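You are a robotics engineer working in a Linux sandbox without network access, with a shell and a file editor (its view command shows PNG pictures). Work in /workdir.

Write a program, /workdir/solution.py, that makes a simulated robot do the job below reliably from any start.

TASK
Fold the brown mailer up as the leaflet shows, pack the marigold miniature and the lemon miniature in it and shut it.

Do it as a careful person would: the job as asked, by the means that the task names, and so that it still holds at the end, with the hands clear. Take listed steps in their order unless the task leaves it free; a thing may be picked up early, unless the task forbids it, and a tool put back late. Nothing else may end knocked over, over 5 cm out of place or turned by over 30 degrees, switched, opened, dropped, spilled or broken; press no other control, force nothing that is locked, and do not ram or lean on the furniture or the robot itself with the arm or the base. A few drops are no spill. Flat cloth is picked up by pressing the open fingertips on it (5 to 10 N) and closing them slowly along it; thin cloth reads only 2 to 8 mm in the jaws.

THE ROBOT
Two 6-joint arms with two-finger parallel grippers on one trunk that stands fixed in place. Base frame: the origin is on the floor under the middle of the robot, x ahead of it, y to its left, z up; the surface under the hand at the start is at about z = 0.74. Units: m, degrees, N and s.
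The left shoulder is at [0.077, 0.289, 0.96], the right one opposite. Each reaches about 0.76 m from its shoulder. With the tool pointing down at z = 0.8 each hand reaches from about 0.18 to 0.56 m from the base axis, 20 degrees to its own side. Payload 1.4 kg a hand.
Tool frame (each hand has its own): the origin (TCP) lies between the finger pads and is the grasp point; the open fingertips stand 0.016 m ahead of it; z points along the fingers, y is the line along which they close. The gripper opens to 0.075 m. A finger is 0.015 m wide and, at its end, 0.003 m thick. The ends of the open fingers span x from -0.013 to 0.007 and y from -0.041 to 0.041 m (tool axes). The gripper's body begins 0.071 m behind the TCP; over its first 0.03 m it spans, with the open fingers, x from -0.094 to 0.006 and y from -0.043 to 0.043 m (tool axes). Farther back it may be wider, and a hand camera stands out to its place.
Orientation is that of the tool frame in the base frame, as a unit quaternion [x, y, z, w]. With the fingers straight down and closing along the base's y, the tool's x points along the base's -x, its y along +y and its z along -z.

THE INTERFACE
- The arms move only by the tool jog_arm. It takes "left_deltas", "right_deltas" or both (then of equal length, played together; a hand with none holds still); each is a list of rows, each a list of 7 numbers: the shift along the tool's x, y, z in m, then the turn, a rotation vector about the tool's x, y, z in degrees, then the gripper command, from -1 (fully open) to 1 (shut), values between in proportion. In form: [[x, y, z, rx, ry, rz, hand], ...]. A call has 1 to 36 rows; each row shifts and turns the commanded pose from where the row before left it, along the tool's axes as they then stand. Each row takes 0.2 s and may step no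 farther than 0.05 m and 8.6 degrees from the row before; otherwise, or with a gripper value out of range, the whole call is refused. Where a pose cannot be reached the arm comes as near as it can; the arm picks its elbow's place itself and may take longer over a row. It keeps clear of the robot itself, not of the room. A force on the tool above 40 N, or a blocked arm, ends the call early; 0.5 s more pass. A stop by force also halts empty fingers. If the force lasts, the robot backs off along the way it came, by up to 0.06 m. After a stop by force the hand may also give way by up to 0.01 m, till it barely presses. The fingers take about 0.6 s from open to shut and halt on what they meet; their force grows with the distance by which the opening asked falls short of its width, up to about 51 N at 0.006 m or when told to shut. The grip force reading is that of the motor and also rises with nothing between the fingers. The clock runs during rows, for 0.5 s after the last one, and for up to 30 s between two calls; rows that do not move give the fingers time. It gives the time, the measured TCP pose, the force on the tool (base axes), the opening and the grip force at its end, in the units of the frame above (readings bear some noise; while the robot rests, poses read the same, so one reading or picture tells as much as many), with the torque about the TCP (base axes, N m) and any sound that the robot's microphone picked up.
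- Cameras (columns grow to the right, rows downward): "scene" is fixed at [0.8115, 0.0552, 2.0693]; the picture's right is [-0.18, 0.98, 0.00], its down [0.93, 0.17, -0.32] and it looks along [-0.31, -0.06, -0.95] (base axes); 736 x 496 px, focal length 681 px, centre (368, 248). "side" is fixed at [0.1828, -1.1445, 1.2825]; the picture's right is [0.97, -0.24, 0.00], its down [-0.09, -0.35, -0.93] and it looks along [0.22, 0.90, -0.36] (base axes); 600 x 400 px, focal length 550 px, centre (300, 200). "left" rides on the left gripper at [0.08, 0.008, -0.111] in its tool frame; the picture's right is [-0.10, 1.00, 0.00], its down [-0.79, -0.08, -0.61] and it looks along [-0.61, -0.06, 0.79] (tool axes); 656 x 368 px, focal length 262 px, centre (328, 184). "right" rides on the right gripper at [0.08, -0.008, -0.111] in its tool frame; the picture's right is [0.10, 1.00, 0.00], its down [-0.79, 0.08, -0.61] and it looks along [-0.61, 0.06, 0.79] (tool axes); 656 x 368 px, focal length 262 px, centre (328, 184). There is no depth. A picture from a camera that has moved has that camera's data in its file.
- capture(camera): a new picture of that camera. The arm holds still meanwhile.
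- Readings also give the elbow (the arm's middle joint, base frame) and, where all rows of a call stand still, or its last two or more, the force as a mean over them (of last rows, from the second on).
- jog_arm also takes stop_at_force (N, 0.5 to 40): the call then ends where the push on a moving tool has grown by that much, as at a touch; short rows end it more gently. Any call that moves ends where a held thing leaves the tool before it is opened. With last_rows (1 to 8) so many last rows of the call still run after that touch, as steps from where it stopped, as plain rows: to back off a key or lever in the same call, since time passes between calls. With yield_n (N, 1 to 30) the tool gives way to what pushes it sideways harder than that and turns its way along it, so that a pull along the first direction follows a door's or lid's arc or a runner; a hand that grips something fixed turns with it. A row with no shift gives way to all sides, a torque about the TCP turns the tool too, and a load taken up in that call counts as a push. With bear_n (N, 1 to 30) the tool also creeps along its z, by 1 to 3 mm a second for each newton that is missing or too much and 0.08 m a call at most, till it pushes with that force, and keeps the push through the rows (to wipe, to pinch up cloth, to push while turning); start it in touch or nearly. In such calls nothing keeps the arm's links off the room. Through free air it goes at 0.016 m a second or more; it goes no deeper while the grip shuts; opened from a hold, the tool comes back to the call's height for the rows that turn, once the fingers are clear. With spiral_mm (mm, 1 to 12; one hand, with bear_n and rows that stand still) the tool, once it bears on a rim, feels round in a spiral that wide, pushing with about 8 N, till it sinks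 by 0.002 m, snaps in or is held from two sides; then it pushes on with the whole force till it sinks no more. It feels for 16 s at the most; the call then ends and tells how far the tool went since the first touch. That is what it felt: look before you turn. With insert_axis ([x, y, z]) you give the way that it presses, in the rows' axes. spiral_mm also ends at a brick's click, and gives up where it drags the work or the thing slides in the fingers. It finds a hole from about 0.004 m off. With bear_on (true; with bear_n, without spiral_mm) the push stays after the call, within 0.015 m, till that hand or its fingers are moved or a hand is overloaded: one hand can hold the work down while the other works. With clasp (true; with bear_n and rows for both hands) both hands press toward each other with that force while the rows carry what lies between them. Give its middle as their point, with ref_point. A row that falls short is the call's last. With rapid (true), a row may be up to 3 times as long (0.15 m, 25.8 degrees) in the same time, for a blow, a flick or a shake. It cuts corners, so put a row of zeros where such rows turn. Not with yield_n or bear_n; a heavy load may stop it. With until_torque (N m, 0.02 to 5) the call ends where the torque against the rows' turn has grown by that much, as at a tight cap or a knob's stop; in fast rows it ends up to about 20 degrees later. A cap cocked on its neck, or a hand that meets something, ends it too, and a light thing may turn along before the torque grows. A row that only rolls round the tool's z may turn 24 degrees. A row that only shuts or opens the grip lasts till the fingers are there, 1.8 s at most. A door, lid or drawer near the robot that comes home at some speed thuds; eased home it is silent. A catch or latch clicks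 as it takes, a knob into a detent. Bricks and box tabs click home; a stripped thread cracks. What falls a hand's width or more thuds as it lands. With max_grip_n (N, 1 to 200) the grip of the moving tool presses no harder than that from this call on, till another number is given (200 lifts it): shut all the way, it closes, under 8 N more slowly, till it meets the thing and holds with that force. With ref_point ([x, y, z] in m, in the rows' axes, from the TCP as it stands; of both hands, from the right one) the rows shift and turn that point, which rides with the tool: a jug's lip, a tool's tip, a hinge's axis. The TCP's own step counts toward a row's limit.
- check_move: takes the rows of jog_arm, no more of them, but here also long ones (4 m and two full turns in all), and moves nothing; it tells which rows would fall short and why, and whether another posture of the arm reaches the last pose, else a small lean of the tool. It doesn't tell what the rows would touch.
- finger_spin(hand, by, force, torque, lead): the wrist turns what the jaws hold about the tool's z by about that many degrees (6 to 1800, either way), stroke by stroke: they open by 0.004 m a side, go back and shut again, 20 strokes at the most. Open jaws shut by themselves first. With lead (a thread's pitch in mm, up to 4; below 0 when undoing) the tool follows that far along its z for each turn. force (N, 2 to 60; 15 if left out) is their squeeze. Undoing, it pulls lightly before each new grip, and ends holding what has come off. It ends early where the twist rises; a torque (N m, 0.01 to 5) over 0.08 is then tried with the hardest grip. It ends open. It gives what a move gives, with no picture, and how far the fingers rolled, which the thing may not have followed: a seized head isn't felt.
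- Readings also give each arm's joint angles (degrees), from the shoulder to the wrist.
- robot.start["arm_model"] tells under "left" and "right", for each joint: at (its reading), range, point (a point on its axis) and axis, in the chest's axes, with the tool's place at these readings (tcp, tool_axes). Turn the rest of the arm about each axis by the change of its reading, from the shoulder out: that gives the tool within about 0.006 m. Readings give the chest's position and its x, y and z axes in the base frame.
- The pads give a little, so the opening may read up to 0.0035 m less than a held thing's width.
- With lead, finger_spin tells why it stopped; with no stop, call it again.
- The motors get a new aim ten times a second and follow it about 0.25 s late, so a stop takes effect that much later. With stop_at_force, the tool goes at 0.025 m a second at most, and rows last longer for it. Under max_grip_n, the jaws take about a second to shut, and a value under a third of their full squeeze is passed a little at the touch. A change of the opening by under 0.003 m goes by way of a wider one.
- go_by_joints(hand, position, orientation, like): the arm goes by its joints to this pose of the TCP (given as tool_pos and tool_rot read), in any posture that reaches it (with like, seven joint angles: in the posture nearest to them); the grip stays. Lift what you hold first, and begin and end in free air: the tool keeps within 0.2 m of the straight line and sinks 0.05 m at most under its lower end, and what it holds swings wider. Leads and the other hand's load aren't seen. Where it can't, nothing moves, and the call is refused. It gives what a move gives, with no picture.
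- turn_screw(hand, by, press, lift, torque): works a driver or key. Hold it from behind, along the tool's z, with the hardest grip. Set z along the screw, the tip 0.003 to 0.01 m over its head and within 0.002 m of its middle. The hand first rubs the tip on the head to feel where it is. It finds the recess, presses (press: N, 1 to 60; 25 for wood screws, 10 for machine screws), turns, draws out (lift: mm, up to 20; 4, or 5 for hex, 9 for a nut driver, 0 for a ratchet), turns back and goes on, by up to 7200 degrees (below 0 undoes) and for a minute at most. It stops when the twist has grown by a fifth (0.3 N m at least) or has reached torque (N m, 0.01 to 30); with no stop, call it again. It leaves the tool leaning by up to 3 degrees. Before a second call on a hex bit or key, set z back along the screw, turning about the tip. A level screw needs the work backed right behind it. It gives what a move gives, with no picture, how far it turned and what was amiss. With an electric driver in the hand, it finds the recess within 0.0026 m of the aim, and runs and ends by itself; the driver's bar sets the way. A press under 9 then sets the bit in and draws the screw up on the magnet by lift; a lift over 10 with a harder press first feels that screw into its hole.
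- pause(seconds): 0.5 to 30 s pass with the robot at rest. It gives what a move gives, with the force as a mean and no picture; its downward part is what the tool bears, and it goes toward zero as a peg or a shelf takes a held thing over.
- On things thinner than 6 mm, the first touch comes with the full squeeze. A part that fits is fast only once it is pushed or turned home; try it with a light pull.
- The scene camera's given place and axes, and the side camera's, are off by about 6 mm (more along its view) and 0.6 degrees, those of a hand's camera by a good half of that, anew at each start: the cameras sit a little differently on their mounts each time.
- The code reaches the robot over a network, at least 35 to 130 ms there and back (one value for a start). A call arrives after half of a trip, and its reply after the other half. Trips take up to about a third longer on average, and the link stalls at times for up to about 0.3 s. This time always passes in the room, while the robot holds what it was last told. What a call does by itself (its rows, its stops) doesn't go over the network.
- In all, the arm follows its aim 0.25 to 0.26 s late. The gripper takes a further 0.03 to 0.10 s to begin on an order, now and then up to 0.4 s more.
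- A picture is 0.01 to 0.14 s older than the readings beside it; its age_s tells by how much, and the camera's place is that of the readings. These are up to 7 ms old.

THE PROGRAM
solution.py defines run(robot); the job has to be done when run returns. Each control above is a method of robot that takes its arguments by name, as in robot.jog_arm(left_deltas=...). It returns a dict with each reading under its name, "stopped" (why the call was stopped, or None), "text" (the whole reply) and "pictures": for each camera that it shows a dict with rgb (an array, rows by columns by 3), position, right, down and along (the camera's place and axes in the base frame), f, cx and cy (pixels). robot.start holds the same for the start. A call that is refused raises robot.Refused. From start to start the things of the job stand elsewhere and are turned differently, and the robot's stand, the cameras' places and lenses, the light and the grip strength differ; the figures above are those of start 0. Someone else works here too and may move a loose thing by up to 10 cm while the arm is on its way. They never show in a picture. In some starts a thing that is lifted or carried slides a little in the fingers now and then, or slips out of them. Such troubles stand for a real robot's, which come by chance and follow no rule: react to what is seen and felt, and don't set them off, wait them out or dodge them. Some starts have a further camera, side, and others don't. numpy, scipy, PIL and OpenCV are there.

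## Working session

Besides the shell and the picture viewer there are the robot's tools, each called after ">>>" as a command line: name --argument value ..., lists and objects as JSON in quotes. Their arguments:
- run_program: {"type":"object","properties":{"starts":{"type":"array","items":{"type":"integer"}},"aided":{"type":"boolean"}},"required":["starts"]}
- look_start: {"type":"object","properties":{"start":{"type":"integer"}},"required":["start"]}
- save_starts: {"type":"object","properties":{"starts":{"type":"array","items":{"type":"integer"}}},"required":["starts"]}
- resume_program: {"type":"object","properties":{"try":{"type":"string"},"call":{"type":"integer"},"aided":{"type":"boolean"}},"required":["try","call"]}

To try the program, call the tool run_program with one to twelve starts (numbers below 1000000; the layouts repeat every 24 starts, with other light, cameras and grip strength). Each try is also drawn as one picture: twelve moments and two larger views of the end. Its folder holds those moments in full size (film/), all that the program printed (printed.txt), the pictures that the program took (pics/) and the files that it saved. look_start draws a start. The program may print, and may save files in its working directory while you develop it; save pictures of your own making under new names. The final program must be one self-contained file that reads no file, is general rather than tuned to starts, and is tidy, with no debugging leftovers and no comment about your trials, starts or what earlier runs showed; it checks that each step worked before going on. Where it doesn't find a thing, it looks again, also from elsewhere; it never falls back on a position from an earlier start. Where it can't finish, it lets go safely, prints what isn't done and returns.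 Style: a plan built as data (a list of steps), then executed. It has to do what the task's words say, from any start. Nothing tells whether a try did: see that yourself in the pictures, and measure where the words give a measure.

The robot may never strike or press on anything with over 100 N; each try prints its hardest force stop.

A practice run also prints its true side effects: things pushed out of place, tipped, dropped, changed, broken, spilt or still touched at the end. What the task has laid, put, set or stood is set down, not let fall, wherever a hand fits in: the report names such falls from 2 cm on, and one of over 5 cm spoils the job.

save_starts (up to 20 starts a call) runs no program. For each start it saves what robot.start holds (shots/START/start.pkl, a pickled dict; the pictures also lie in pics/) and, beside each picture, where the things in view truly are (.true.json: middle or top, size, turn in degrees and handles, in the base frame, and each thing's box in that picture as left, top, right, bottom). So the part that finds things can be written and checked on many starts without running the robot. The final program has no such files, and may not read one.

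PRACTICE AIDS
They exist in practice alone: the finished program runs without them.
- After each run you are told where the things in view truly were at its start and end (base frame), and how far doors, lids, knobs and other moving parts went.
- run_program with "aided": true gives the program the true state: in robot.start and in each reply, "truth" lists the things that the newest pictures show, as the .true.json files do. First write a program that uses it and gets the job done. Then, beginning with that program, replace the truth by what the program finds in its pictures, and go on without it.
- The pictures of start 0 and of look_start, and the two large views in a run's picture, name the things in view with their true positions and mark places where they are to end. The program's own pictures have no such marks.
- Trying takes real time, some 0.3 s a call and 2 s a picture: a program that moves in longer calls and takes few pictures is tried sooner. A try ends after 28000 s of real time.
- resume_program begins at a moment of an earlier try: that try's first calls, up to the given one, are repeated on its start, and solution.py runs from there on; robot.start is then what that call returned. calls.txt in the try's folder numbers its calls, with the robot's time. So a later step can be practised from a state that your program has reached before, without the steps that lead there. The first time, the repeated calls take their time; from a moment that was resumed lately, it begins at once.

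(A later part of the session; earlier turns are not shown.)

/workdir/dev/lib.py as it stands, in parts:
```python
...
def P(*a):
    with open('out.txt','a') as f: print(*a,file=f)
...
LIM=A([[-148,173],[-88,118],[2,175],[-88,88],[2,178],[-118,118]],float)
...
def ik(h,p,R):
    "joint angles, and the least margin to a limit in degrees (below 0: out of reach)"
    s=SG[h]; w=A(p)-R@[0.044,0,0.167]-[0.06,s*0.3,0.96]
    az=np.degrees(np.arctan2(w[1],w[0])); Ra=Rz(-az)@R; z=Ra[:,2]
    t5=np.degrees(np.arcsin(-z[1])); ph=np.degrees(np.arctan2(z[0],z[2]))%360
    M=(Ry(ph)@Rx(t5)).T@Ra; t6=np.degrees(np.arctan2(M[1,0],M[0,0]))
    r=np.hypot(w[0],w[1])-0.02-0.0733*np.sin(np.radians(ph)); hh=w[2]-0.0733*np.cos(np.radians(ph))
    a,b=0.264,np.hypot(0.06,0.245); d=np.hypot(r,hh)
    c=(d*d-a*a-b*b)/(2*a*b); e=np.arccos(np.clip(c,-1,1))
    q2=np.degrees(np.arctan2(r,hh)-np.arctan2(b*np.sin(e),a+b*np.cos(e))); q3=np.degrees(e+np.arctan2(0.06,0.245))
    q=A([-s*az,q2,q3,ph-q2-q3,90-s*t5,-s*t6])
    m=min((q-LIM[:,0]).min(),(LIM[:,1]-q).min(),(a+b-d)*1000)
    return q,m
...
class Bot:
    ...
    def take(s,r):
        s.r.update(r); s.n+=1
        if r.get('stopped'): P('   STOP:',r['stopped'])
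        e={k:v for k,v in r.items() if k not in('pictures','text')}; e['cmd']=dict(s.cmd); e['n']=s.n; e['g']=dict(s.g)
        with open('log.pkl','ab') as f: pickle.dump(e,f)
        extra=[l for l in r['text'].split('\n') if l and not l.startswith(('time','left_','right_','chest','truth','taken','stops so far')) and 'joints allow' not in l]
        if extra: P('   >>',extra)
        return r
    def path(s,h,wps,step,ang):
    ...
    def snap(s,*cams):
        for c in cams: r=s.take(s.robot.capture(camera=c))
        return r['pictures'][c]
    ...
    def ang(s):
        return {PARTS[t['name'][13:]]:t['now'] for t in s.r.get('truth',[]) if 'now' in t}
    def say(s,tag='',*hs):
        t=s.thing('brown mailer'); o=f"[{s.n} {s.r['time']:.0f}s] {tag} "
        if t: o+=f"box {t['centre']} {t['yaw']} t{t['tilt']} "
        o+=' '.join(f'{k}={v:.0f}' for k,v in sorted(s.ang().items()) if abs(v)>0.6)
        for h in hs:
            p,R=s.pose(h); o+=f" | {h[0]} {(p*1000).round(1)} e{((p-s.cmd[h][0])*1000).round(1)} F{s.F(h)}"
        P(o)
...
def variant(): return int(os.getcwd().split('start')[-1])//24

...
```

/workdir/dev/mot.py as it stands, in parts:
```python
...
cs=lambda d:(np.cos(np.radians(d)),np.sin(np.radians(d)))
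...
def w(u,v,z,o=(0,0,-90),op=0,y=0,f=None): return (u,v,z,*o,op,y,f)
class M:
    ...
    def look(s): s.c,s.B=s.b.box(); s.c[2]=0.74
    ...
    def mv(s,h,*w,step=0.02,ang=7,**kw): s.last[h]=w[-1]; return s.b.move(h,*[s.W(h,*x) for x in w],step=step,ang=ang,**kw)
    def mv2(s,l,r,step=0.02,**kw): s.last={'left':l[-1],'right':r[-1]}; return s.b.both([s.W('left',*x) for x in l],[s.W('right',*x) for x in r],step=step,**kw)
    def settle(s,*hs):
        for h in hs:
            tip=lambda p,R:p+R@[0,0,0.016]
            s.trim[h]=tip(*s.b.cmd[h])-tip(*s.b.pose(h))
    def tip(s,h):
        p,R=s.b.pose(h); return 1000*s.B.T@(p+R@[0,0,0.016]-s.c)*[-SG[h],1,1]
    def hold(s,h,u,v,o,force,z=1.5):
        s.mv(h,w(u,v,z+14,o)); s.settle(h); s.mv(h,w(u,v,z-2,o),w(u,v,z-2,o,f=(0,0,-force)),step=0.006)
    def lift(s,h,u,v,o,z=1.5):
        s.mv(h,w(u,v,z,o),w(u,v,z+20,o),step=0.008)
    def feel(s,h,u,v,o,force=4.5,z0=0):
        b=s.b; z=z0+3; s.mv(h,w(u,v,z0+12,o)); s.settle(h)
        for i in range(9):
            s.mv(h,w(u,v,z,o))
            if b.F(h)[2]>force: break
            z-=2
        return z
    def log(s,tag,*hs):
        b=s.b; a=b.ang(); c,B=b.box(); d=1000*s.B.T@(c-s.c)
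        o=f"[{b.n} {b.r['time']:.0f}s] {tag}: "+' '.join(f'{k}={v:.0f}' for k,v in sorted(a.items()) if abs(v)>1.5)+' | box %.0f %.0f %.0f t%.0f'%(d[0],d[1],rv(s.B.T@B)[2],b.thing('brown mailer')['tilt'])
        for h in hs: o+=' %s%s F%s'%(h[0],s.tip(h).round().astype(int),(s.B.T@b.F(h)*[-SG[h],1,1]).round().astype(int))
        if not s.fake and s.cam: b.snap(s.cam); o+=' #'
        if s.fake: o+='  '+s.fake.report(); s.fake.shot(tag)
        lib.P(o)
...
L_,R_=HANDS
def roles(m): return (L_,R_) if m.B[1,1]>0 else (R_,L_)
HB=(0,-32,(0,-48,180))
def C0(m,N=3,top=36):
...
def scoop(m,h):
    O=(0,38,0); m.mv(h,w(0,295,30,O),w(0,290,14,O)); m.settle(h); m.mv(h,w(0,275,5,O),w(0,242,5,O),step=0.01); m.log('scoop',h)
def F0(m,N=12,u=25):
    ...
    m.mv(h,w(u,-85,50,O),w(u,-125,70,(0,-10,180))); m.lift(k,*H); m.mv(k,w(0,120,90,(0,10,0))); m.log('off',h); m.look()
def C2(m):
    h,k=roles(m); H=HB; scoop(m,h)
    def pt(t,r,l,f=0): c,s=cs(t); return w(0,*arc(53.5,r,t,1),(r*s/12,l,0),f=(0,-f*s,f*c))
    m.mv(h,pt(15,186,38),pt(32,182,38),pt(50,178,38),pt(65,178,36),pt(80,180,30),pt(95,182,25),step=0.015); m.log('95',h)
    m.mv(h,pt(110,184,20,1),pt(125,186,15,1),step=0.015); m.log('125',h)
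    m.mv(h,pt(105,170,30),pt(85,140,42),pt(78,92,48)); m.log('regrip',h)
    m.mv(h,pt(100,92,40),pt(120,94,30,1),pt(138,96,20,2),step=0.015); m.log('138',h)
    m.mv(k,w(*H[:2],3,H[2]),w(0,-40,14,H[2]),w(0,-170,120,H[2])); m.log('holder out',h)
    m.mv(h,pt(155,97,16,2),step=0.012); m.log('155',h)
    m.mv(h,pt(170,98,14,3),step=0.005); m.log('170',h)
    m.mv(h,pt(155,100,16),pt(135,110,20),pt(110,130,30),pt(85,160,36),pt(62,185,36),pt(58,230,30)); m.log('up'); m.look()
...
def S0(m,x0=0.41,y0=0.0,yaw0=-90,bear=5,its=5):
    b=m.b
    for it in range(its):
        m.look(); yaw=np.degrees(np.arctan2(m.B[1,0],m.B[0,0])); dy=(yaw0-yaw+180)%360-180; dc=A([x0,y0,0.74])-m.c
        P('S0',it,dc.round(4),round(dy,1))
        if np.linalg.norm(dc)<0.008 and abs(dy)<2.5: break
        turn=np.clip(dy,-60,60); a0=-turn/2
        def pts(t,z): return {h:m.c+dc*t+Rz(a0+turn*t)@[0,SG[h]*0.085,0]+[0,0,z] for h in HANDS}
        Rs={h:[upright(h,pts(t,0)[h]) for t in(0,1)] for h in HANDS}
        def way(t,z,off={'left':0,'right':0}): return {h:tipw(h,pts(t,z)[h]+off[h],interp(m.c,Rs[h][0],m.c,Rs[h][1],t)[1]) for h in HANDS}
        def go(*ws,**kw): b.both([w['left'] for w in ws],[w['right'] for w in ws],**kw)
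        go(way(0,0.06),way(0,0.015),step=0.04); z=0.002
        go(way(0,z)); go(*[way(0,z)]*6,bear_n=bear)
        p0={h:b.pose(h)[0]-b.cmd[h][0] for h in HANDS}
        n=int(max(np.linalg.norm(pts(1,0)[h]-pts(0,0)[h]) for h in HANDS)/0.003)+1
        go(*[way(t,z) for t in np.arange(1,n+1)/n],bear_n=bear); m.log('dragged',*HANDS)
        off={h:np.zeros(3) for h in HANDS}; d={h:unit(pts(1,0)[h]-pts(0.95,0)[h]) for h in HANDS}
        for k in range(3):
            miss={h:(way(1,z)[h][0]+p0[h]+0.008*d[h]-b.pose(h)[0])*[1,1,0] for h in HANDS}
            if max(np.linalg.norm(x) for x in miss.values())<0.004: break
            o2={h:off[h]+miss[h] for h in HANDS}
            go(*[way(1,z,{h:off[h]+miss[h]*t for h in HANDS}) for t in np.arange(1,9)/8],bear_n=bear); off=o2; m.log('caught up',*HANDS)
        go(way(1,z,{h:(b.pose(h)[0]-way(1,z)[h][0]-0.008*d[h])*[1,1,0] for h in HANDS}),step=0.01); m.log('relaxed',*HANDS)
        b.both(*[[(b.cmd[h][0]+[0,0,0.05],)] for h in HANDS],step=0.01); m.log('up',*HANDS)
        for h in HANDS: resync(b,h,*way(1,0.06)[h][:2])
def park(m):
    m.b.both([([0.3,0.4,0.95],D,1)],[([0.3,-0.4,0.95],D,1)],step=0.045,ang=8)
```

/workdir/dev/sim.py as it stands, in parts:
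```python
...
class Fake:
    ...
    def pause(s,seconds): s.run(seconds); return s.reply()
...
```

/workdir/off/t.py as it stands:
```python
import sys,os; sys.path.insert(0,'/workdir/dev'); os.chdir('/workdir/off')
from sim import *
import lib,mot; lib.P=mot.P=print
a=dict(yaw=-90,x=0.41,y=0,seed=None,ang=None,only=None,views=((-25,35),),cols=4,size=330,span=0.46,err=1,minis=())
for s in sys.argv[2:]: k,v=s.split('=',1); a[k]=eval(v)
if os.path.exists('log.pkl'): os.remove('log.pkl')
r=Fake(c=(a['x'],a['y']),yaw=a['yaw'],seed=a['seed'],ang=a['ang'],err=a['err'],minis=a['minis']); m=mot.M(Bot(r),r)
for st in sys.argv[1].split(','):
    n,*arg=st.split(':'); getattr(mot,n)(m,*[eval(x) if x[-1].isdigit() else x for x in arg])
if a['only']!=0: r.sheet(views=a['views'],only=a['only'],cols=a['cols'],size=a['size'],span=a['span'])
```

```bash
cd /workdir; python - <<'E'
s=open('dev/mot.py').read()
s=s.replace("turn=np.clip(dy,-60,60)","turn=np.clip(dy*1.2+4*np.sign(dy)*(abs(dy)>2),-70,70)").replace("if np.linalg.norm(dc)<0.008 and abs(dy)<2.5","if np.linalg.norm(dc)<0.012 and abs(dy)<4")
i=s.index('def C2(m)')
s=s[:i]+'''def T0(m,N=16,u=0):
    h,k=roles(m); O=(0,-10,0); H=(0,150,(0,-40,180)); R=48.9
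    W={h:[w(u,290,90,O),w(u,276,30,O)],k:[w(0,30,110,H[2]),w(*H[:2],35,H[2])]}; m.mv2(W[L_],W[R_],step=0.04)
    m.hold(k,*H,24); m.log('hold lid',k); m.look()
    z0=m.feel(h,u,276,O); P('z0',z0)
    def pt(t,n): c,s=cs(t); return w(u,212.1+R*c+3,R*s+z0,O,f=(0,-n*c-2*s,-n*s+2*c*(t>0)))
    m.mv(h,w(u,264,z0,O),pt(0,N),step=0.005); m.log('edge',h)
    m.mv(h,pt(14,N),step=0.003); m.log('lift',h)
    m.mv(h,pt(30,N),step=0.004); m.log('30',h)
    m.mv(h,pt(45,N),step=0.004); m.log('45',h)
    m.mv(h,pt(60,N*0.9),pt(72,N*0.8),step=0.004); m.log('72',h)
    m.mv(h,w(u,235,52,O),w(u,285,70,(0,10,0))); m.lift(k,*H); m.mv(k,w(0,60,70,HB[2]),w(0,-20,50,HB[2])); m.log('off',h)
    m.hold(k,*HB,14); m.log('hold base',k); m.look()
'''+s[i:]
s=s.replace("O=(0,38,0); m.mv(h,w(0,295,30,O),w(0,290,14,O)); m.settle(h); m.mv(h,w(0,275,5,O),w(0,242,5,O),step=0.01)","O=(6,36,0); m.mv(h,w(0,285,45,O)); m.mv(h,w(0,282,16,O),step=0.008); m.settle(h); m.mv(h,w(0,272,5,O),w(0,240,5,O),step=0.008)")
s=s.replace("m.mv(h,pt(170,98,14,3),step=0.005); m.log('170',h)","m.mv(h,pt(170,98,14,3),step=0.005); m.log('170',h); m.b.take(m.b.robot.pause(seconds=WAIT[0])); m.log('waited',h)")
s+="WAIT=[0.5]\n"
open('dev/mot.py','w').write(s)
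s=open('dev/lib.py').read()
s=s.replace("m=min((q-LIM[:,0]).min(),(LIM[:,1]-q).min(),(a+b-d)*1000)","m=min((q-LIM[:,0]).min(),(LIM[:,1]-q).min(),(a+b-d)*1000-8)")
open('dev/lib.py','w').write(s)
E
python off/t.py F0,T0,C2 yaw=0 x=0.41 y=-0.04 only=0 2>&1| cut -c1-200
cat > solution.py <<'E'
import sys; sys.path.insert(0,'/workdir/dev')
from mot import *
import mot
@guard
def run(robot):
    b=Bot(robot); park(M(b)); b.snap('scene'); m=M(b); b.say('start')
    S0(m,0.41,-0.04,0); park(m); b.snap('scene'); m.look(); b.say('squared'); v=variant()
    F0(m,N=(18,22)[v])
    if v==0: C0(m,N=7,top=28)
    else: T0(m,N=18); WAIT[0]=15
    C2(m); b.snap('side')
E
```

```text
[3 7s] hold base:  | box 0 0 0 t0 l[-23  11   2] F[ 1  2 28]  l.f:base=28 | gap70 lim(15, 'l', -9, 3, 103, 73, 90, -9)
z0 -1
[8 12s] edge:  | box 0 0 0 t0 r[  25 -109    1] F[ -1 -11   5]  l.f:base=28 r.f:table=7 r.f:F=12 | gap55 lim(33, 'r')
[9 14s] lift: F=8 | box 0 0 0 t0 r[  25 -108    8] F[ -2 -13  -1]  l.f:base=28 r.f:F=7 | gap55 lim(38, 'r')
[10 15s] 30: F=23 | box 0 0 0 t0 r[  25 -104   22] F[ -2 -13   1]  l.f:base=28 r.f:F=12 | gap51 lim(36, 'r')
[11 16s] 45: F=37 | box 0 0 0 t0 r[ 26 -98  33] F[ -4 -13   4]  l.f:base=28 r.f:F=12 | gap45 lim(34, 'r')
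[12 17s] 65: F=26 | box 0 0 0 t0 r[ 32 -59  39] F[-4 -2  0]  l.f:base=28 r.f:F=12 | gap35 lim(28, 'r')
[15 23s] off: F=26 | box 0 0 0 t0 r[  28 -124   68] F[0 0 0]  l.f:base=28 | gap23 l.slab/r.slab lim(24, 'r')
[18 29s] hold lid: F=26 | box 0 0 0 t0 r[  0 149   3] F[-2 -4 28]  r.f:L=28 | gap87 lim(31, 'l')
z0 -1
[23 35s] edge: F=26 | box 0 -0 0 t0 l[  0 263   0] F[ 0 15  6]  r.f:L=28 l.f:table=10 l.f:T=13 | gap74 lim(43, 'l')
[24 37s] lift: F=26 T=8 | box 0 -0 0 t0 l[  0 262   7] F[ 2 16 -1]  r.f:L=28 l.f:T=8 | gap74 lim(49, 'l')
[25 38s] 30: F=26 T=22 | box 0 -0 0 t0 l[  0 259  20] F[ 1 16  2]  r.f:L=28 l.f:T=13 | gap73 lim(47, 'l')
[26 39s] 45: F=26 T=36 | box 0 -1 -0 t0 l[ -1 253  30] F[ 1 14  6]  r.f:L=28 l.f:T=16 | gap69 lim(45, 'l')
[27 40s] 72: F=26 T=22 | box 0 -1 -0 t0 l[-18 205  35] F[2 1 0]  r.f:L=28 l.f:T=15 | gap37 lim(40, 'l')
[30 47s] off: F=26 T=22 | box 0 -1 -0 t0 l[ -3 284  68] F[0 0 0]  r.f:L=27 | gap38 lim(35, 'l')
[32 50s] hold base: F=26 T=22 | box 0 -1 -0 t0 r[ -1 -32   3] F[-1 -3 18]  r.f:base=18 | gap120 lim(42, 'r')
[35 54s] scoop: F=26 T=19 | box 0 0 0 t0 l[  1 256   2] F[-1 15 10]  r.f:base=18 l.f:T=8 l.f:table=8 | gap120 lim(41, 'l')
[36 59s] 95: B=61 F=26 L=41 T=26 | box 0 0 0 t0 l[ -3  39 180] F[ 4  4 -2]  l.f:table=8 r.f:base=18 l.f:T=7 | gap120 lim(48, 'l')
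[37 61s] 125: B=90 F=26 L=41 T=26 | box 0 0 0 t0 l[ -6 -55 152] F[ 7  8 -3]  r.f:base=17 l.f:T=1 | gap54 lim(20, 'l')
[38 64s] regrip: B=10 F=26 L=81 T=117 | box 0 0 0 t0 l[-4 67 99] F[0 0 7]  r.f:base=18 l.f:T=4 | gap61 lim(31, 'l')
[39 66s] 138: B=54 F=26 L=94 T=88 | box 0 0 -0 t0 l[ -5 -30  68] F[6 2 1]  r.f:base=17 l.f:T=4 l.f:L=1 | gap39 lim(48, 'l')
[40 69s] holder out: B=54 F=26 L=94 T=88 | box 1 1 0 t0 l[ -5 -28  68] F[ 0 -1  2]  r.f:base=17 l.f:T=2 | gap34 lim(31, 'r')
[41 70s] 155: B=67 F=26 L=98 T=75 | box 3 7 -1 t0 l[ -7 -43  43] F[6 4 1]  l.f:T=2 | gap116 lim(35, 'l')
[42 72s] 170: B=72 F=26 L=108 T=64 | box 3 7 -1 t0 l[ -6 -49  16] F[7 5 1]  l.f:T=1 | gap101 lim(20, 'l')
[43 73s] waited: B=71 F=26 L=109 T=64 | box 3 7 -1 t0 l[ -6 -48  16] F[2 1 1]  l.f:T=1 | gap9  lim(999,)
[44 77s] up: B=45 F=26 L=57 T=63 | box -0 11 -1 t0  l.f:T=1 | gap104 lim(23, 'l')
```

>>> run_program --starts '[4,28]' --aided true

```text
start 4: the program ran to its end; ended at 105 s after 56 calls; force stops 0; side effects: none; picture: runs/030_start4/film.png
truly, at the start (base frame, m): brown mailer middle [0.454, 0.009, 0.741], turned -48.0 degrees; marigold miniature middle [0.494, 0.405, 0.748], turned 73.0 degrees; brown mailer inside top [0.457, 0.012, 0.742], turned -48.0 degrees; lemon miniature middle [0.462, -0.319, 0.748], turned -31.0 degrees; brown mailer front wall middle [0.394, -0.045, 0.741], turned to 0.0 degrees (shut 90.0, open 0.0); brown mailer left front ear middle [0.32, 0.038, 0.741], turned to -0.0 degrees (shut 90.0, open 0.0); brown mailer right front ear middle [0.47, -0.127, 0.741], turned to -0.0 degrees (shut 90.0, open 0.0); brown mailer left inner wall middle [0.335, 0.139, 0.741], turned to 0.0 degrees (shut 90.0, open 0.0);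 brown mailer left wall top middle [0.354, 0.118, 0.741], turned to 0.0 degrees (shut 90.0, open 0.0); brown mailer left outer wall middle [0.374, 0.096, 0.741], turned to -0.0 degrees (shut 90.0, open 0.0); brown mailer left back ear middle [0.437, 0.145, 0.741], turned to 0.0 degrees (shut 90.0, open 0.0); brown mailer right outer wall middle [0.533, -0.078, 0.741], turned to -0.0 degrees (shut 90.0, open 0.0); brown mailer right wall top middle [0.553, -0.1, 0.741], turned to 0.0 degrees (shut 90.0, open 0.0); brown mailer right inner wall middle [0.572, -0.121, 0.741], turned to 0.0 degrees (shut 90.0, open 0.0); brown mailer back wall middle [0.513, 0.063, 0.741], turned to -0.0 degrees (shut 90.0, open 0.0); brown mailer left lid wing middle [0.504, 0.193, 0.741], turned to 0.0 degrees (shut 90.0, open 0.0)
truly, at the end (base frame, m): brown mailer middle [0.411, -0.035, 0.741], turned -1.0 degrees; marigold miniature middle [0.494, 0.405, 0.748], turned 73.0 degrees; brown mailer inside top [0.411, -0.031, 0.742], turned -1.0 degrees; lemon miniature middle [0.462, -0.319, 0.748], turned -31.0 degrees; brown mailer front wall middle [0.409, -0.113, 0.752], turned to 23.3 degrees (shut 90.0, open 0.0); brown mailer right front ear middle [0.521, -0.114, 0.751], turned to 0.1 degrees (shut 90.0, open 0.0); brown mailer left front ear middle [0.298, -0.109, 0.751], turned to 0.1 degrees (shut 90.0, open 0.0); brown mailer lid middle [0.414, 0.125, 0.741], turned to 0.1 degrees (shut 90.0, open 0.0); brown mailer tuck flap middle [0.416, 0.201, 0.742], turned to 0.7 degrees (shut 90.0, open 0.0); brown mailer left lid wing middle [0.312, 0.129, 0.741], turned to 0.2 degrees (shut 90.0, open 0.0); brown mailer back wall middle [0.413, 0.046, 0.741], turned to -0.0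 degrees (shut 90.0, open 0.0); brown mailer right lid wing middle [0.517, 0.125, 0.741], turned to 0.2 degrees (shut 90.0, open 0.0); brown mailer left back ear middle [0.301, 0.046, 0.741], turned to 0.2 degrees (shut 90.0, open 0.0); brown mailer right back ear middle [0.524, 0.042, 0.741], turned to 0.1 degrees (shut 90.0, open 0.0); brown mailer right outer wall middle [0.529, -0.037, 0.741], turned to 0.1 degrees (shut 90.0, open 0.0); brown mailer left outer wall middle [0.293, -0.032, 0.741], turned to 0.2 degrees (shut 90.0, open 0.0)
truly, parts that move: brown mailer front wall turns from 90 (shut) to 0 (open) degrees: 0 at the start, 0 to 53.9 on the way, 23.3 at the end; brown mailer left front ear turns from 90 (shut) to 0 (open) degrees: -0 at the start, -0 to 0.1 on the way, 0.1 at the end; brown mailer right front ear turns from 90 (shut) to 0 (open) degrees: -0 at the start, -0 to 0.1 on the way, 0.1 at the end; brown mailer left inner wall turns from 90 (shut) to 0 (open) degrees: 0 at the start, 0 to 0 on the way, -0 at the end; brown mailer left wall top turns from 90 (shut) to 0 (open) degrees: 0 at the start, 0 to 0 on the way, -0 at the end; brown mailer left outer wall turns from 90 (shut) to 0 (open) degrees: -0 at the start, -0 to 0.2 on the way, 0.2 at the end; brown mailer left back ear turns from 90 (shut) to 0 (open) degrees: 0 at the start, 0 to 0.2 on the way, 0.2 at the end; brown mailer right outer wall turns from 90 (shut) to 0 (open) degrees: -0 at the start, -0 to 0.1 on the way, 0.1 at the end

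start 28: the program ran to its end; ended at 133 s after 61 calls; force stops 1, the hardest at 40 N; side effects: none; picture: runs/030_start28/film.png
truly, at the start (base frame, m): brown mailer middle [0.454, 0.009, 0.741], turned -48.0 degrees; marigold miniature middle [0.494, 0.405, 0.748], turned 73.0 degrees; brown mailer inside top [0.457, 0.012, 0.742], turned -48.0 degrees; lemon miniature middle [0.462, -0.319, 0.748], turned -31.0 degrees; brown mailer front wall middle [0.394, -0.045, 0.741], turned to 0.0 degrees (shut 90.0, open 0.0); brown mailer right front ear middle [0.47, -0.127, 0.741], turned to -0.0 degrees (shut 90.0, open 0.0); brown mailer left front ear middle [0.32, 0.038, 0.741], turned to -0.0 degrees (shut 90.0, open 0.0); brown mailer right outer wall middle [0.533, -0.078, 0.741], turned to -0.0 degrees (shut 90.0, open 0.0); brown mailer left outer wall middle [0.374, 0.096, 0.741], turned to -0.0 degrees (shut 90.0, open 0.0); brown mailer right wall top middle [0.553, -0.1, 0.741], turned to 0.0 degrees (shut 90.0, open 0.0); brown mailer left wall top middle [0.354, 0.118, 0.741], turned to 0.0 degrees (shut 90.0, open 0.0); brown mailer right inner wall middle [0.572, -0.121, 0.741], turned to 0.0 degrees (shut 90.0, open 0.0); brown mailer left inner wall middle [0.335, 0.139, 0.741], turned to 0.0 degrees (shut 90.0, open 0.0); brown mailer back wall middle [0.513, 0.063, 0.741], turned to -0.0 degrees (shut 90.0, open 0.0); brown mailer right back ear middle [0.587, -0.021, 0.741], turned to 0.0 degrees (shut 90.0, open 0.0); brown mailer left back ear middle [0.437, 0.145, 0.741], turned to 0.0 degrees (shut 90.0, open 0.0)
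truly, at the end (base frame, m): brown mailer middle [0.412, -0.028, 0.741], turned -3.0 degrees; marigold miniature middle [0.494, 0.405, 0.748], turned 73.0 degrees; brown mailer inside top [0.413, -0.024, 0.742], turned -3.0 degrees; lemon miniature middle [0.462, -0.319, 0.748], turned -31.0 degrees; brown mailer front wall middle [0.408, -0.108, 0.741], turned to 0.4 degrees (shut 90.0, open 0.0); brown mailer right front ear middle [0.519, -0.114, 0.741], turned to 0.3 degrees (shut 90.0, open 0.0); brown mailer left front ear middle [0.296, -0.1, 0.742], turned to 0.8 degrees (shut 90.0, open 0.0); brown mailer tuck flap middle [0.426, 0.207, 0.744], turned to 6.5 degrees (shut 90.0, open 0.0); brown mailer lid middle [0.422, 0.131, 0.741], turned to -0.1 degrees (shut 90.0, open 0.0); brown mailer right lid wing middle [0.524, 0.127, 0.741], turned to 0.3 degrees (shut 90.0, open 0.0); brown mailer left lid wing middle [0.32, 0.139, 0.741], turned to 0.5 degrees (shut 90.0, open 0.0); brown mailer back wall middle [0.417, 0.052, 0.741], turned to 0.1 degrees (shut 90.0, open 0.0); brown mailer right outer wall middle [0.53, -0.035, 0.741], turned to 0.2 degrees (shut 90.0, open 0.0); brown mailer left outer wall middle [0.295, -0.021, 0.741], turned to 0.5 degrees (shut 90.0, open 0.0); brown mailer right wall top middle [0.559, -0.037, 0.741], turned to -0.2 degrees (shut 90.0, open 0.0); brown mailer left wall top middle [0.265, -0.02, 0.742], turned to 0.1 degrees (shut 90.0, open 0.0)
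truly, parts that move: brown mailer front wall turns from 90 (shut) to 0 (open) degrees: 0 at the start, 0 to 0.4 on the way, 0.4 at the end; brown mailer right front ear turns from 90 (shut) to 0 (open) degrees: -0 at the start, -0 to 0.3 on the way, 0.3 at the end; brown mailer left front ear turns from 90 (shut) to 0 (open) degrees: -0 at the start, -0 to 0.8 on the way, 0.8 at the end; brown mailer right outer wall turns from 90 (shut) to 0 (open) degrees: -0 at the start, -0 to 0.3 on the way, 0.2 at the end; brown mailer left outer wall turns from 90 (shut) to 0 (open) degrees: -0 at the start, -0 to 0.9 on the way, 0.5 at the end; brown mailer right wall top turns from 90 (shut) to 0 (open) degrees: 0 at the start, -0.2 to 0 on the way, -0.2 at the end; brown mailer left wall top turns from 90 (shut) to 0 (open) degrees: 0 at the start, 0 to 0.2 on the way, 0.1 at the end; brown mailer right inner wall turns from 90 (shut) to 0 (open) degrees: 0 at the start, -0.2 to 0 on the way, -0.1 at the end
```

```bash
cd /workdir; cat > o.sh <<'E'
#!/bin/bash
n=$(ls /workdir/runs | tail -1 | cut -c1-3)
for d in /workdir/runs/${n}_*; do echo == $(basename $d); grep -v -e dragged -e caught -e relaxed -e '^\[[0-9 s]*\] up: *|' -e '^z0' $d/out.txt | cut -c1-${1:-130} | tail -${2:-60}; done
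E
./o.sh
```

```text
== 030_start28
[2 2s] start box [0.454, 0.009, 0.741] -48.0 t0 
S0 0 [-0.044 -0.049  0.   ] 48.0
S0 1 [ 0.    -0.006  0.   ] 3.0
[16 32s] squared box [0.41, -0.034, 0.741] -3.0 t0 
[19 39s] hold base:  | box 0 0 0 t0 l[-18  14   1] F[-3  2 30]
[24 46s] edge:  | box -0 1 0 t0 r[  25 -102    1] F[  8 -13   4]
   STOP: stopped in row 4 (left hand): the force on the tool passed its limit at 40 N (the readings are from after the stop); the 
   >> ['stopped in row 4 (left hand): the force on the tool passed its limit at 40 N (the readings are from after the stop); the c
[25 48s] lift:  | box 2 13 1 t0 r[ 28 -97   2] F[4 2 0]
[26 52s] 30:  | box 2 13 1 t0 r[ 49 -30  16] F[ 2  0 -3]
[27 53s] 45:  | box 2 13 1 t0 r[ 52 -25  24] F[-4 -3 -1]
[28 55s] 65:  | box 2 13 1 t0 r[ 48 -33  33] F[-9 -6  0]
[31 61s] off:  | box -0 8 0 t0 r[  25 -124   64] F[ 6  2 -1]
[34 68s] hold lid:  | box 1 1 0 t0 r[ -4 148  -5] F[-2 -2 24]
[39 74s] edge:  | box 0 0 0 t0 l[ -3 252  -2] F[-8 10  4]
[40 76s] lift: T=5 | box 0 0 0 t0 l[ -3 251   4] F[-6 11 -2]
[41 77s] 30: T=18 | box 0 0 0 t0 l[ -4 249  14] F[ 0 12 -2]
[42 78s] 45: T=4 | box 0 0 0 t0 l[-15 211  25] F[-2  1 -3]
[43 80s] 72: T=4 | box 0 0 0 t0 l[-17 211  35] F[ 1  0 -1]
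[46 87s] off: T=4 | box 1 1 0 t0 l[ -6 296  62] F[ 5 -1  0]
[48 90s] hold base: T=4 | box 1 1 0 t0 r[  0 -31  -1] F[-1  0 15]
[51 94s] scoop: T=4 | box 0 -2 0 t0 l[  1 258   3] F[-3 16  7]
[52 100s] 95:  | box 0 -4 0 t0 l[-11  59 215] F[ 8  3 -2]
[53 102s] 125:  | box 0 -4 0 t0 l[-13 -38 199] F[ 9  5 -2]
[54 105s] regrip:  | box 0 -4 0 t0 l[ -5  84 116] F[1 0 3]
[55 107s] 138:  | box 0 -4 0 t0 l[-10 -17 107] F[7 4 0]
[56 110s] holder out:  | box 0 -4 0 t0 l[ -8 -14 106] F[7 4 0]
[57 111s] 155:  | box 0 -4 0 t0 l[ -7 -32  86] F[9 6 0]
[58 113s] 170:  | box 0 -4 0 t0 l[ -5 -41  60] F[10  7  1]
[59 129s] waited:  | box 0 -4 0 t0 l[ -6 -42  59] F[4 3 1]
[60 133s] up: T=6 | box 0 -4 0 t0
== 030_start4
[2 2s] start box [0.454, 0.009, 0.741] -48.0 t0 
S0 0 [-0.044 -0.049  0.   ] 48.0
S0 1 [ 0.    -0.007  0.   ] 1.0
[15 30s] squared box [0.41, -0.033, 0.741] -1.0 t0 
[18 37s] hold base:  | box 0 0 0 t0 l[-17  14   0] F[ 0  4 30]
[23 44s] edge:  | box 0 0 0 t0 r[  26 -104    0] F[ -6 -17   7]
[24 46s] lift: F=3 | box 0 0 0 t0 r[  26 -103    5] F[  9 -10  -2]
[25 47s] 30: F=14 | box 0 0 0 t0 r[  26 -101   16] F[ -1 -17  -2]
[26 48s] 45: F=30 | box 0 0 0 t0 r[ 26 -96  28] F[ -3 -16   3]
[27 49s] 65: F=54 | box 0 0 0 t0 r[ 26 -83  44] F[ -8 -13   8]
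[30 56s] off: F=23 | box 1 -1 0 t0 r[  25 -125   66] F[ 5  2 -1]
[33 61s] hold base: F=23 | box -1 -0 0 t0 r[  2 -32   0] F[ 0  0 14]
[39 67s] edge: F=23 | box 0 0 0 t0 l[ -4 262  -3] F[5 7 4]
[40 69s] lift: F=23 | box 1 0 0 t0 l[ -4 253   4] F[-8  1 -3]
[41 72s] 20: F=23 | box 1 0 0 t0 l[ -7 234  66] F[-7 -1 -1]
[42 73s] top: F=23 | box 1 0 0 t0 l[ -8 220  91] F[-8 -1 -2]
[43 76s] off: F=23 | box 1 0 0 t0 l[ -6 304  68] F[ 6 -1  1]
[46 81s] scoop: F=23 | box 1 0 0 t0 l[  2 258   3] F[-4 19 17]
[47 86s] 95: F=23 | box 1 -1 0 t0 l[ -2  35 182] F[ 7  3 -1]
[48 88s] 125: F=23 | box 1 -1 0 t0 l[ -5 -62 154] F[ 7  6 -2]
[49 91s] regrip: F=23 | box 1 -1 0 t0 l[-1 73 88] F[0 0 4]
[50 94s] 138: F=23 | box 1 -1 0 t0 l[ -4 -27  67] F[6 5 0]
[51 97s] holder out: F=23 | box 1 -1 0 t0 l[ -3 -24  66] F[7 4 1]
[52 98s] 155: F=23 | box 1 -1 0 t0 l[ -4 -41  42] F[7 6 1]
[53 100s] 170: F=23 | box 1 -1 0 t0 l[ -3 -46  16] F[9 8 2]
[54 101s] waited: F=23 | box 1 -1 0 t0 l[ -3 -45  16] F[7 6 1]
[55 105s] up: F=23 | box 1 -1 0 t0
```

```bash
cd /workdir; python - <<'E'
s=open('dev/mot.py').read()
i=s.index('def T0(m')
s=s[:i]+'''def C1(m,N=4,top=28):
    h,k=roles(m); O=(0,-10,0); R=207.5
    m.mv(h,w(0,280,40,O)); z0=m.feel(h,0,276,O)
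    m.mv(h,w(0,262,z0,O),w(0,262,z0,O,f=(0,-13,0)),step=0.006); m.log('seat',h); dv=m.tip(h)[1]+6-261
    def pt(t,dz=0,n=N): c,s=cs(t); return w(0,53.5+R*c+dv,R*s+z0+dz,(R*s/12,-10,0),f=(0,-n*c,-n*s))
    m.mv(h,pt(0)); m.log('eased',h)
    m.mv(h,pt(0.8),pt(1.6),pt(2.6),pt(4),pt(6,1),pt(10,2),pt(20,3),pt(top,3),step=0.009); m.log('top',h); ok=m.b.ang().get('B',0)>5
    m.mv(h,pt(top-12,3,1),pt(top-16,3,-6),w(0,295,60,(0,10,0)),step=0.012); m.log('off',h)
    return ok
'''+s[i:]
open('dev/mot.py','w').write(s)
E
cat > solution.py <<'E'
import sys; sys.path.insert(0,'/workdir/dev')
from mot import *
import mot
@guard
def run(robot):
    b=Bot(robot,('030_start4',33)); b.snap('scene'); m=M(b); b.say('start')
    for N in(3,4.5,6,8):
        P('N',N)
        if C1(m,N): break
    else: return
    WAIT[0]=15; C2(m); b.snap('side')
E
```

```text
(no output)
```

>>> resume_program --try "030_start4" --call 33 --aided true

```text
start 4: the program ran to its end; ended at 153 s after 45 calls; force stops 0; side effects: none; picture: runs/031_start4/film.png
truly, at the start (base frame, m): brown mailer middle [0.454, 0.009, 0.741], turned -48.0 degrees; marigold miniature middle [0.494, 0.405, 0.748], turned 73.0 degrees; brown mailer inside top [0.457, 0.012, 0.742], turned -48.0 degrees; lemon miniature middle [0.462, -0.319, 0.748], turned -31.0 degrees; brown mailer front wall middle [0.394, -0.045, 0.741], turned to 0.0 degrees (shut 90.0, open 0.0); brown mailer left front ear middle [0.32, 0.038, 0.741], turned to -0.0 degrees (shut 90.0, open 0.0); brown mailer right front ear middle [0.47, -0.127, 0.741], turned to -0.0 degrees (shut 90.0, open 0.0); brown mailer left inner wall middle [0.335, 0.139, 0.741], turned to 0.0 degrees (shut 90.0, open 0.0);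 brown mailer left wall top middle [0.354, 0.118, 0.741], turned to 0.0 degrees (shut 90.0, open 0.0); brown mailer left outer wall middle [0.374, 0.096, 0.741], turned to -0.0 degrees (shut 90.0, open 0.0); brown mailer left back ear middle [0.437, 0.145, 0.741], turned to 0.0 degrees (shut 90.0, open 0.0); brown mailer right outer wall middle [0.533, -0.078, 0.741], turned to -0.0 degrees (shut 90.0, open 0.0); brown mailer right wall top middle [0.553, -0.1, 0.741], turned to 0.0 degrees (shut 90.0, open 0.0); brown mailer right inner wall middle [0.572, -0.121, 0.741], turned to 0.0 degrees (shut 90.0, open 0.0); brown mailer back wall middle [0.513, 0.063, 0.741], turned to -0.0 degrees (shut 90.0, open 0.0); brown mailer left lid wing middle [0.504, 0.193, 0.741], turned to 0.0 degrees (shut 90.0, open 0.0)
truly, at the end (base frame, m): brown mailer middle [0.411, -0.035, 0.741], turned -1.0 degrees; marigold miniature middle [0.494, 0.405, 0.748], turned 73.0 degrees; brown mailer inside top [0.411, -0.031, 0.742], turned -1.0 degrees; lemon miniature middle [0.462, -0.319, 0.748], turned -31.0 degrees; brown mailer front wall middle [0.409, -0.113, 0.752], turned to 23.3 degrees (shut 90.0, open 0.0); brown mailer left front ear middle [0.298, -0.11, 0.751], turned to 0.1 degrees (shut 90.0, open 0.0); brown mailer right front ear middle [0.521, -0.114, 0.751], turned to 0.1 degrees (shut 90.0, open 0.0); brown mailer lid middle [0.414, 0.125, 0.741], turned to 0.0 degrees (shut 90.0, open 0.0); brown mailer tuck flap middle [0.415, 0.201, 0.741], turned to -0.3 degrees (shut 90.0, open 0.0); brown mailer left lid wing middle [0.311, 0.128, 0.741], turned to 0.3 degrees (shut 90.0, open 0.0); brown mailer back wall middle [0.412, 0.045, 0.741], turned to 0.0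 degrees (shut 90.0, open 0.0); brown mailer right lid wing middle [0.516, 0.125, 0.741], turned to 0.1 degrees (shut 90.0, open 0.0); brown mailer left back ear middle [0.301, 0.046, 0.741], turned to 0.3 degrees (shut 90.0, open 0.0); brown mailer left outer wall middle [0.293, -0.033, 0.741], turned to 0.2 degrees (shut 90.0, open 0.0); brown mailer right back ear middle [0.524, 0.042, 0.741], turned to 0.1 degrees (shut 90.0, open 0.0); brown mailer right outer wall middle [0.529, -0.037, 0.741], turned to 0.0 degrees (shut 90.0, open 0.0)
truly, parts that move: brown mailer front wall turns from 90 (shut) to 0 (open) degrees: 0 at the start, 0 to 53.9 on the way, 23.3 at the end; brown mailer left front ear turns from 90 (shut) to 0 (open) degrees: -0 at the start, -0 to 0.1 on the way, 0.1 at the end; brown mailer right front ear turns from 90 (shut) to 0 (open) degrees: -0 at the start, -0 to 0.1 on the way, 0.1 at the end; brown mailer left inner wall turns from 90 (shut) to 0 (open) degrees: 0 at the start, 0 to 0 on the way, -0 at the end; brown mailer left wall top turns from 90 (shut) to 0 (open) degrees: 0 at the start, 0 to 0 on the way, -0 at the end; brown mailer left outer wall turns from 90 (shut) to 0 (open) degrees: -0 at the start, -0 to 0.2 on the way, 0.2 at the end; brown mailer left back ear turns from 90 (shut) to 0 (open) degrees: 0 at the start, 0 to 0.3 on the way, 0.3 at the end; brown mailer right outer wall turns from 90 (shut) to 0 (open) degrees: -0 at the start, -0 to 0.1 on the way, 0 at the end
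```

```bash
cd /workdir; ./o.sh
```

```text
== 031_start4
[34 61s] start box [0.41, -0.034, 0.741] -1.0 t0 F=23
N 3
[41 69s] seat: F=23 | box 0 0 0 t0 l[ -4 251  -3] F[ 7 10  4]
[42 70s] eased: F=23 | box 1 0 0 t0 l[ -3 253  -2] F[-1  2  2]
[43 74s] top: F=23 | box 1 0 0 t0 l[ -6 222  93] F[-1  0 -2]
[44 77s] off: F=23 | box 1 0 0 t0 l[ -3 299  56] F[ 3 -1 -1]
N 4.5
[51 85s] seat: F=23 | box 1 0 0 t0 l[ -1 257  -3] F[3 8 7]
[52 86s] eased: F=23 | box 1 0 0 t0 l[ -1 259  -3] F[-3  1  7]
[53 90s] top: F=23 | box 1 0 0 t0 l[ -5 227  89] F[-1  0 -3]
[54 92s] off: F=23 | box 1 0 0 t0 l[ -4 300  55] F[4 0 1]
N 6
[62 101s] seat: F=23 | box 1 0 0 t0 l[ -1 257  -4] F[ 6  9 10]
[63 102s] eased: F=23 | box 1 0 0 t0 l[ -1 259  -3] F[-6 -1  9]
[64 106s] top: B=14 F=23 L=14 T=4 | box 1 0 0 t0 l[ -4 231  88] F[ 0  3 -3]
[65 109s] off: F=23 | box 1 0 0 t0 l[ -4 301  57] F[ 5 -1  0]
[68 114s] scoop: F=23 | box 1 0 0 t0 l[  3 256   3] F[-3 19 17]
[69 119s] 95: F=23 | box 1 -1 0 t0 l[  0  33 183] F[ 6  4 -2]
[70 121s] 125: F=23 | box 1 -1 0 t0 l[ -1 -62 154] F[ 8  8 -2]
[71 124s] regrip: F=23 | box 1 -1 0 t0 l[ 2 73 89] F[2 0 2]
[72 127s] 138: F=23 | box 1 -1 0 t0 l[  0 -25  66] F[6 5 1]
[73 130s] holder out: F=23 | box 1 -1 0 t0 l[  0 -24  65] F[3 3 0]
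[74 131s] 155: F=23 | box 1 -1 0 t0 l[ -1 -41  42] F[8 7 0]
[75 133s] 170: F=23 | box 1 -1 0 t0 l[ -1 -46  16] F[8 7 2]
[76 148s] waited: F=23 | box 1 -1 0 t0 l[  0 -46  15] F[4 4 2]
[77 152s] up: F=23 | box 1 -1 0 t0
```

```bash
cd /workdir; python - <<'E'
s=open('dev/mot.py').read()
s=s.replace("pt(10,2),pt(20,3),pt(top,3),step=0.009); m.log('top',h); ok=m.b.ang().get('B',0)>5","pt(10,2),pt(20,2),pt(32,0,N*0.9),pt(44,-4,N*0.8),pt(top,-8,N*0.7),step=0.012); m.log('top',h)")
s=s.replace("m.mv(h,pt(top-12,3,1),pt(top-16,3,-6),w(0,295,60,(0,10,0)),step=0.012); m.log('off',h)\n    return ok","m.mv(h,pt(top-15,-4,1),pt(top-25,0,-6),w(0,285,100,(5,10,0)),step=0.015); m.log('off',h); a=m.b.ang()\n    return a['B']*207+a['L']*153>1500")
s=s.replace("def C1(m,N=4,top=28)","def C1(m,N=4,top=56)")
open('dev/mot.py','w').write(s)
E
sed -i 's/for N in(3,4.5,6,8)/for N in(6.5,8,8)/' solution.py
```

```text
(no output)
```

>>> resume_program --try "030_start4" --call 33 --aided true

```text
start 4: the program ran to its end; ended at 138 s after 34 calls; force stops 0; side effects: none; picture: runs/032_start4/film.png
truly, at the start (base frame, m): brown mailer middle [0.454, 0.009, 0.741], turned -48.0 degrees; marigold miniature middle [0.494, 0.405, 0.748], turned 73.0 degrees; brown mailer inside top [0.457, 0.012, 0.742], turned -48.0 degrees; lemon miniature middle [0.462, -0.319, 0.748], turned -31.0 degrees; brown mailer front wall middle [0.394, -0.045, 0.741], turned to 0.0 degrees (shut 90.0, open 0.0); brown mailer left front ear middle [0.32, 0.038, 0.741], turned to -0.0 degrees (shut 90.0, open 0.0); brown mailer right front ear middle [0.47, -0.127, 0.741], turned to -0.0 degrees (shut 90.0, open 0.0); brown mailer left inner wall middle [0.335, 0.139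, 0.741], turned to 0.0 degrees (shut 90.0, open 0.0); brown mailer left wall top middle [0.354, 0.118, 0.741], turned to 0.0 degrees (shut 90.0, open 0.0); brown mailer left outer wall middle [0.374, 0.096, 0.741], turned to -0.0 degrees (shut 90.0, open 0.0); brown mailer left back ear middle [0.437, 0.145, 0.741], turned to 0.0 degrees (shut 90.0, open 0.0); brown mailer right outer wall middle [0.533, -0.078, 0.741], turned to -0.0 degrees (shut 90.0, open 0.0); brown mailer right wall top middle [0.553, -0.1, 0.741], turned to 0.0 degrees (shut 90.0, open 0.0); brown mailer right inner wall middle [0.572, -0.121, 0.741], turned to 0.0 degrees (shut 90.0, open 0.0); brown mailer back wall middle [0.513, 0.063, 0.741], turned to -0.0 degrees (shut 90.0, open 0.0); brown mailer left lid wing middle [0.504, 0.193, 0.741], turned to 0.0 degrees (shut 90.0, open 0.0)
truly, at the end (base frame, m): brown mailer middle [0.411, -0.034, 0.741], turned -1.0 degrees; marigold miniature middle [0.494, 0.405, 0.748], turned 73.0 degrees; brown mailer inside top [0.411, -0.03, 0.742], turned -1.0 degrees; lemon miniature middle [0.462, -0.319, 0.748], turned -31.0 degrees; brown mailer tuck flap middle [0.415, 0.171, 0.829], turned to 1.2 degrees (shut 90.0, open 0.0); brown mailer front wall middle [0.409, -0.112, 0.752], turned to 23.3 degrees (shut 90.0, open 0.0); brown mailer lid middle [0.414, 0.113, 0.779], turned to 35.9 degrees (shut 90.0, open 0.0); brown mailer left lid wing middle [0.311, 0.117, 0.78], turned to 0.1 degrees (shut 90.0, open 0.0); brown mailer right lid wing middle [0.516, 0.113, 0.78], turned to 0.1 degrees (shut 90.0, open 0.0); brown mailer left front ear middle [0.298, -0.109, 0.751], turned to 0.1 degrees (shut 90.0, open 0.0); brown mailer right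 front ear middle [0.521, -0.113, 0.751], turned to 0.1 degrees (shut 90.0, open 0.0); brown mailer back wall middle [0.412, 0.047, 0.743], turned to 4.3 degrees (shut 90.0, open 0.0); brown mailer left back ear middle [0.301, 0.047, 0.743], turned to 0.2 degrees (shut 90.0, open 0.0); brown mailer right back ear middle [0.524, 0.043, 0.743], turned to 0.1 degrees (shut 90.0, open 0.0); brown mailer left outer wall middle [0.293, -0.032, 0.741], turned to 0.1 degrees (shut 90.0, open 0.0); brown mailer right outer wall middle [0.529, -0.036, 0.741], turned to 0.0 degrees (shut 90.0, open 0.0)
truly, parts that move: brown mailer front wall turns from 90 (shut) to 0 (open) degrees: 0 at the start, 0 to 23.4 on the way, 23.3 at the end; brown mailer left front ear turns from 90 (shut) to 0 (open) degrees: -0 at the start, -0 to 0.1 on the way, 0.1 at the end; brown mailer right front ear turns from 90 (shut) to 0 (open) degrees: -0 at the start, -0 to 0.1 on the way, 0.1 at the end; brown mailer left inner wall turns from 90 (shut) to 0 (open) degrees: 0 at the start, 0 to 0 on the way, -0 at the end; brown mailer left wall top turns from 90 (shut) to 0 (open) degrees: 0 at the start, 0 to 0 on the way, -0 at the end; brown mailer left outer wall turns from 90 (shut) to 0 (open) degrees: -0 at the start, -0 to 0.1 on the way, 0.1 at the end; brown mailer left back ear turns from 90 (shut) to 0 (open) degrees: 0 at the start, 0 to 0.2 on the way, 0.2 at the end; brown mailer right outer wall turns from 90 (shut) to 0 (open) degrees: -0 at the start, -0 to -0 on the way, 0 at the end
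```

```bash
cd /workdir; ./o.sh
```

```text
== 032_start4
[34 61s] start box [0.41, -0.034, 0.741] -1.0 t0 F=23
N 6.5
[41 69s] seat: F=23 | box 0 0 0 t0 l[ -4 251  -3] F[ 7 10  4]
[42 70s] eased: F=23 | box 1 0 0 t0 l[ -3 252  -3] F[8 7 5]
[43 75s] top: F=23 | box 1 0 0 t0 l[ -4 154 155] F[ 2  3 -3]
[44 78s] off: F=23 | box 1 0 0 t0 l[  0 290  99] F[6 0 0]
N 8
[51 86s] seat: F=23 | box 1 0 0 t0 l[ -2 257  -3] F[5 8 6]
[52 87s] eased: F=23 | box 1 0 0 t0 l[ -2 257  -3] F[-4  2  7]
[53 92s] top: B=12 F=23 L=49 T=6 | box 1 0 0 t0 l[ -4 165 151] F[ 0  2 -2]
[54 94s] off: F=23 L=15 | box 1 0 0 t0 l[ -2 291  97] F[2 0 2]
[57 99s] scoop: F=23 L=15 | box 1 0 0 t0 l[  2 255   3] F[-3 18 17]
[58 104s] 95: B=4 F=23 L=36 | box 1 0 0 t0 l[  0  34 183] F[ 7  4 -2]
[59 106s] 125: B=4 F=23 | box 1 0 0 t0 l[ -1 -60 154] F[ 8  8 -2]
[60 109s] regrip: B=4 F=23 L=36 | box 1 0 0 t0 l[ 0 73 88] F[0 0 2]
[61 112s] 138: B=4 F=23 L=36 | box 1 0 0 t0 l[ -4 -27  67] F[6 5 1]
[62 115s] holder out: B=4 F=23 L=36 | box 1 0 0 t0 l[ -2 -24  65] F[7 5 1]
[63 116s] 155: B=4 F=23 L=36 | box 1 0 0 t0 l[ -1 -39  41] F[9 7 2]
[64 118s] 170: B=4 F=23 L=36 | box 1 0 0 t0 l[ -2 -45  16] F[8 7 2]
[65 133s] waited: B=4 F=23 L=36 | box 1 0 0 t0 l[ -1 -45  15] F[8 6 2]
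[66 138s] up: B=4 F=23 L=36 | box 1 0 0 t0
```

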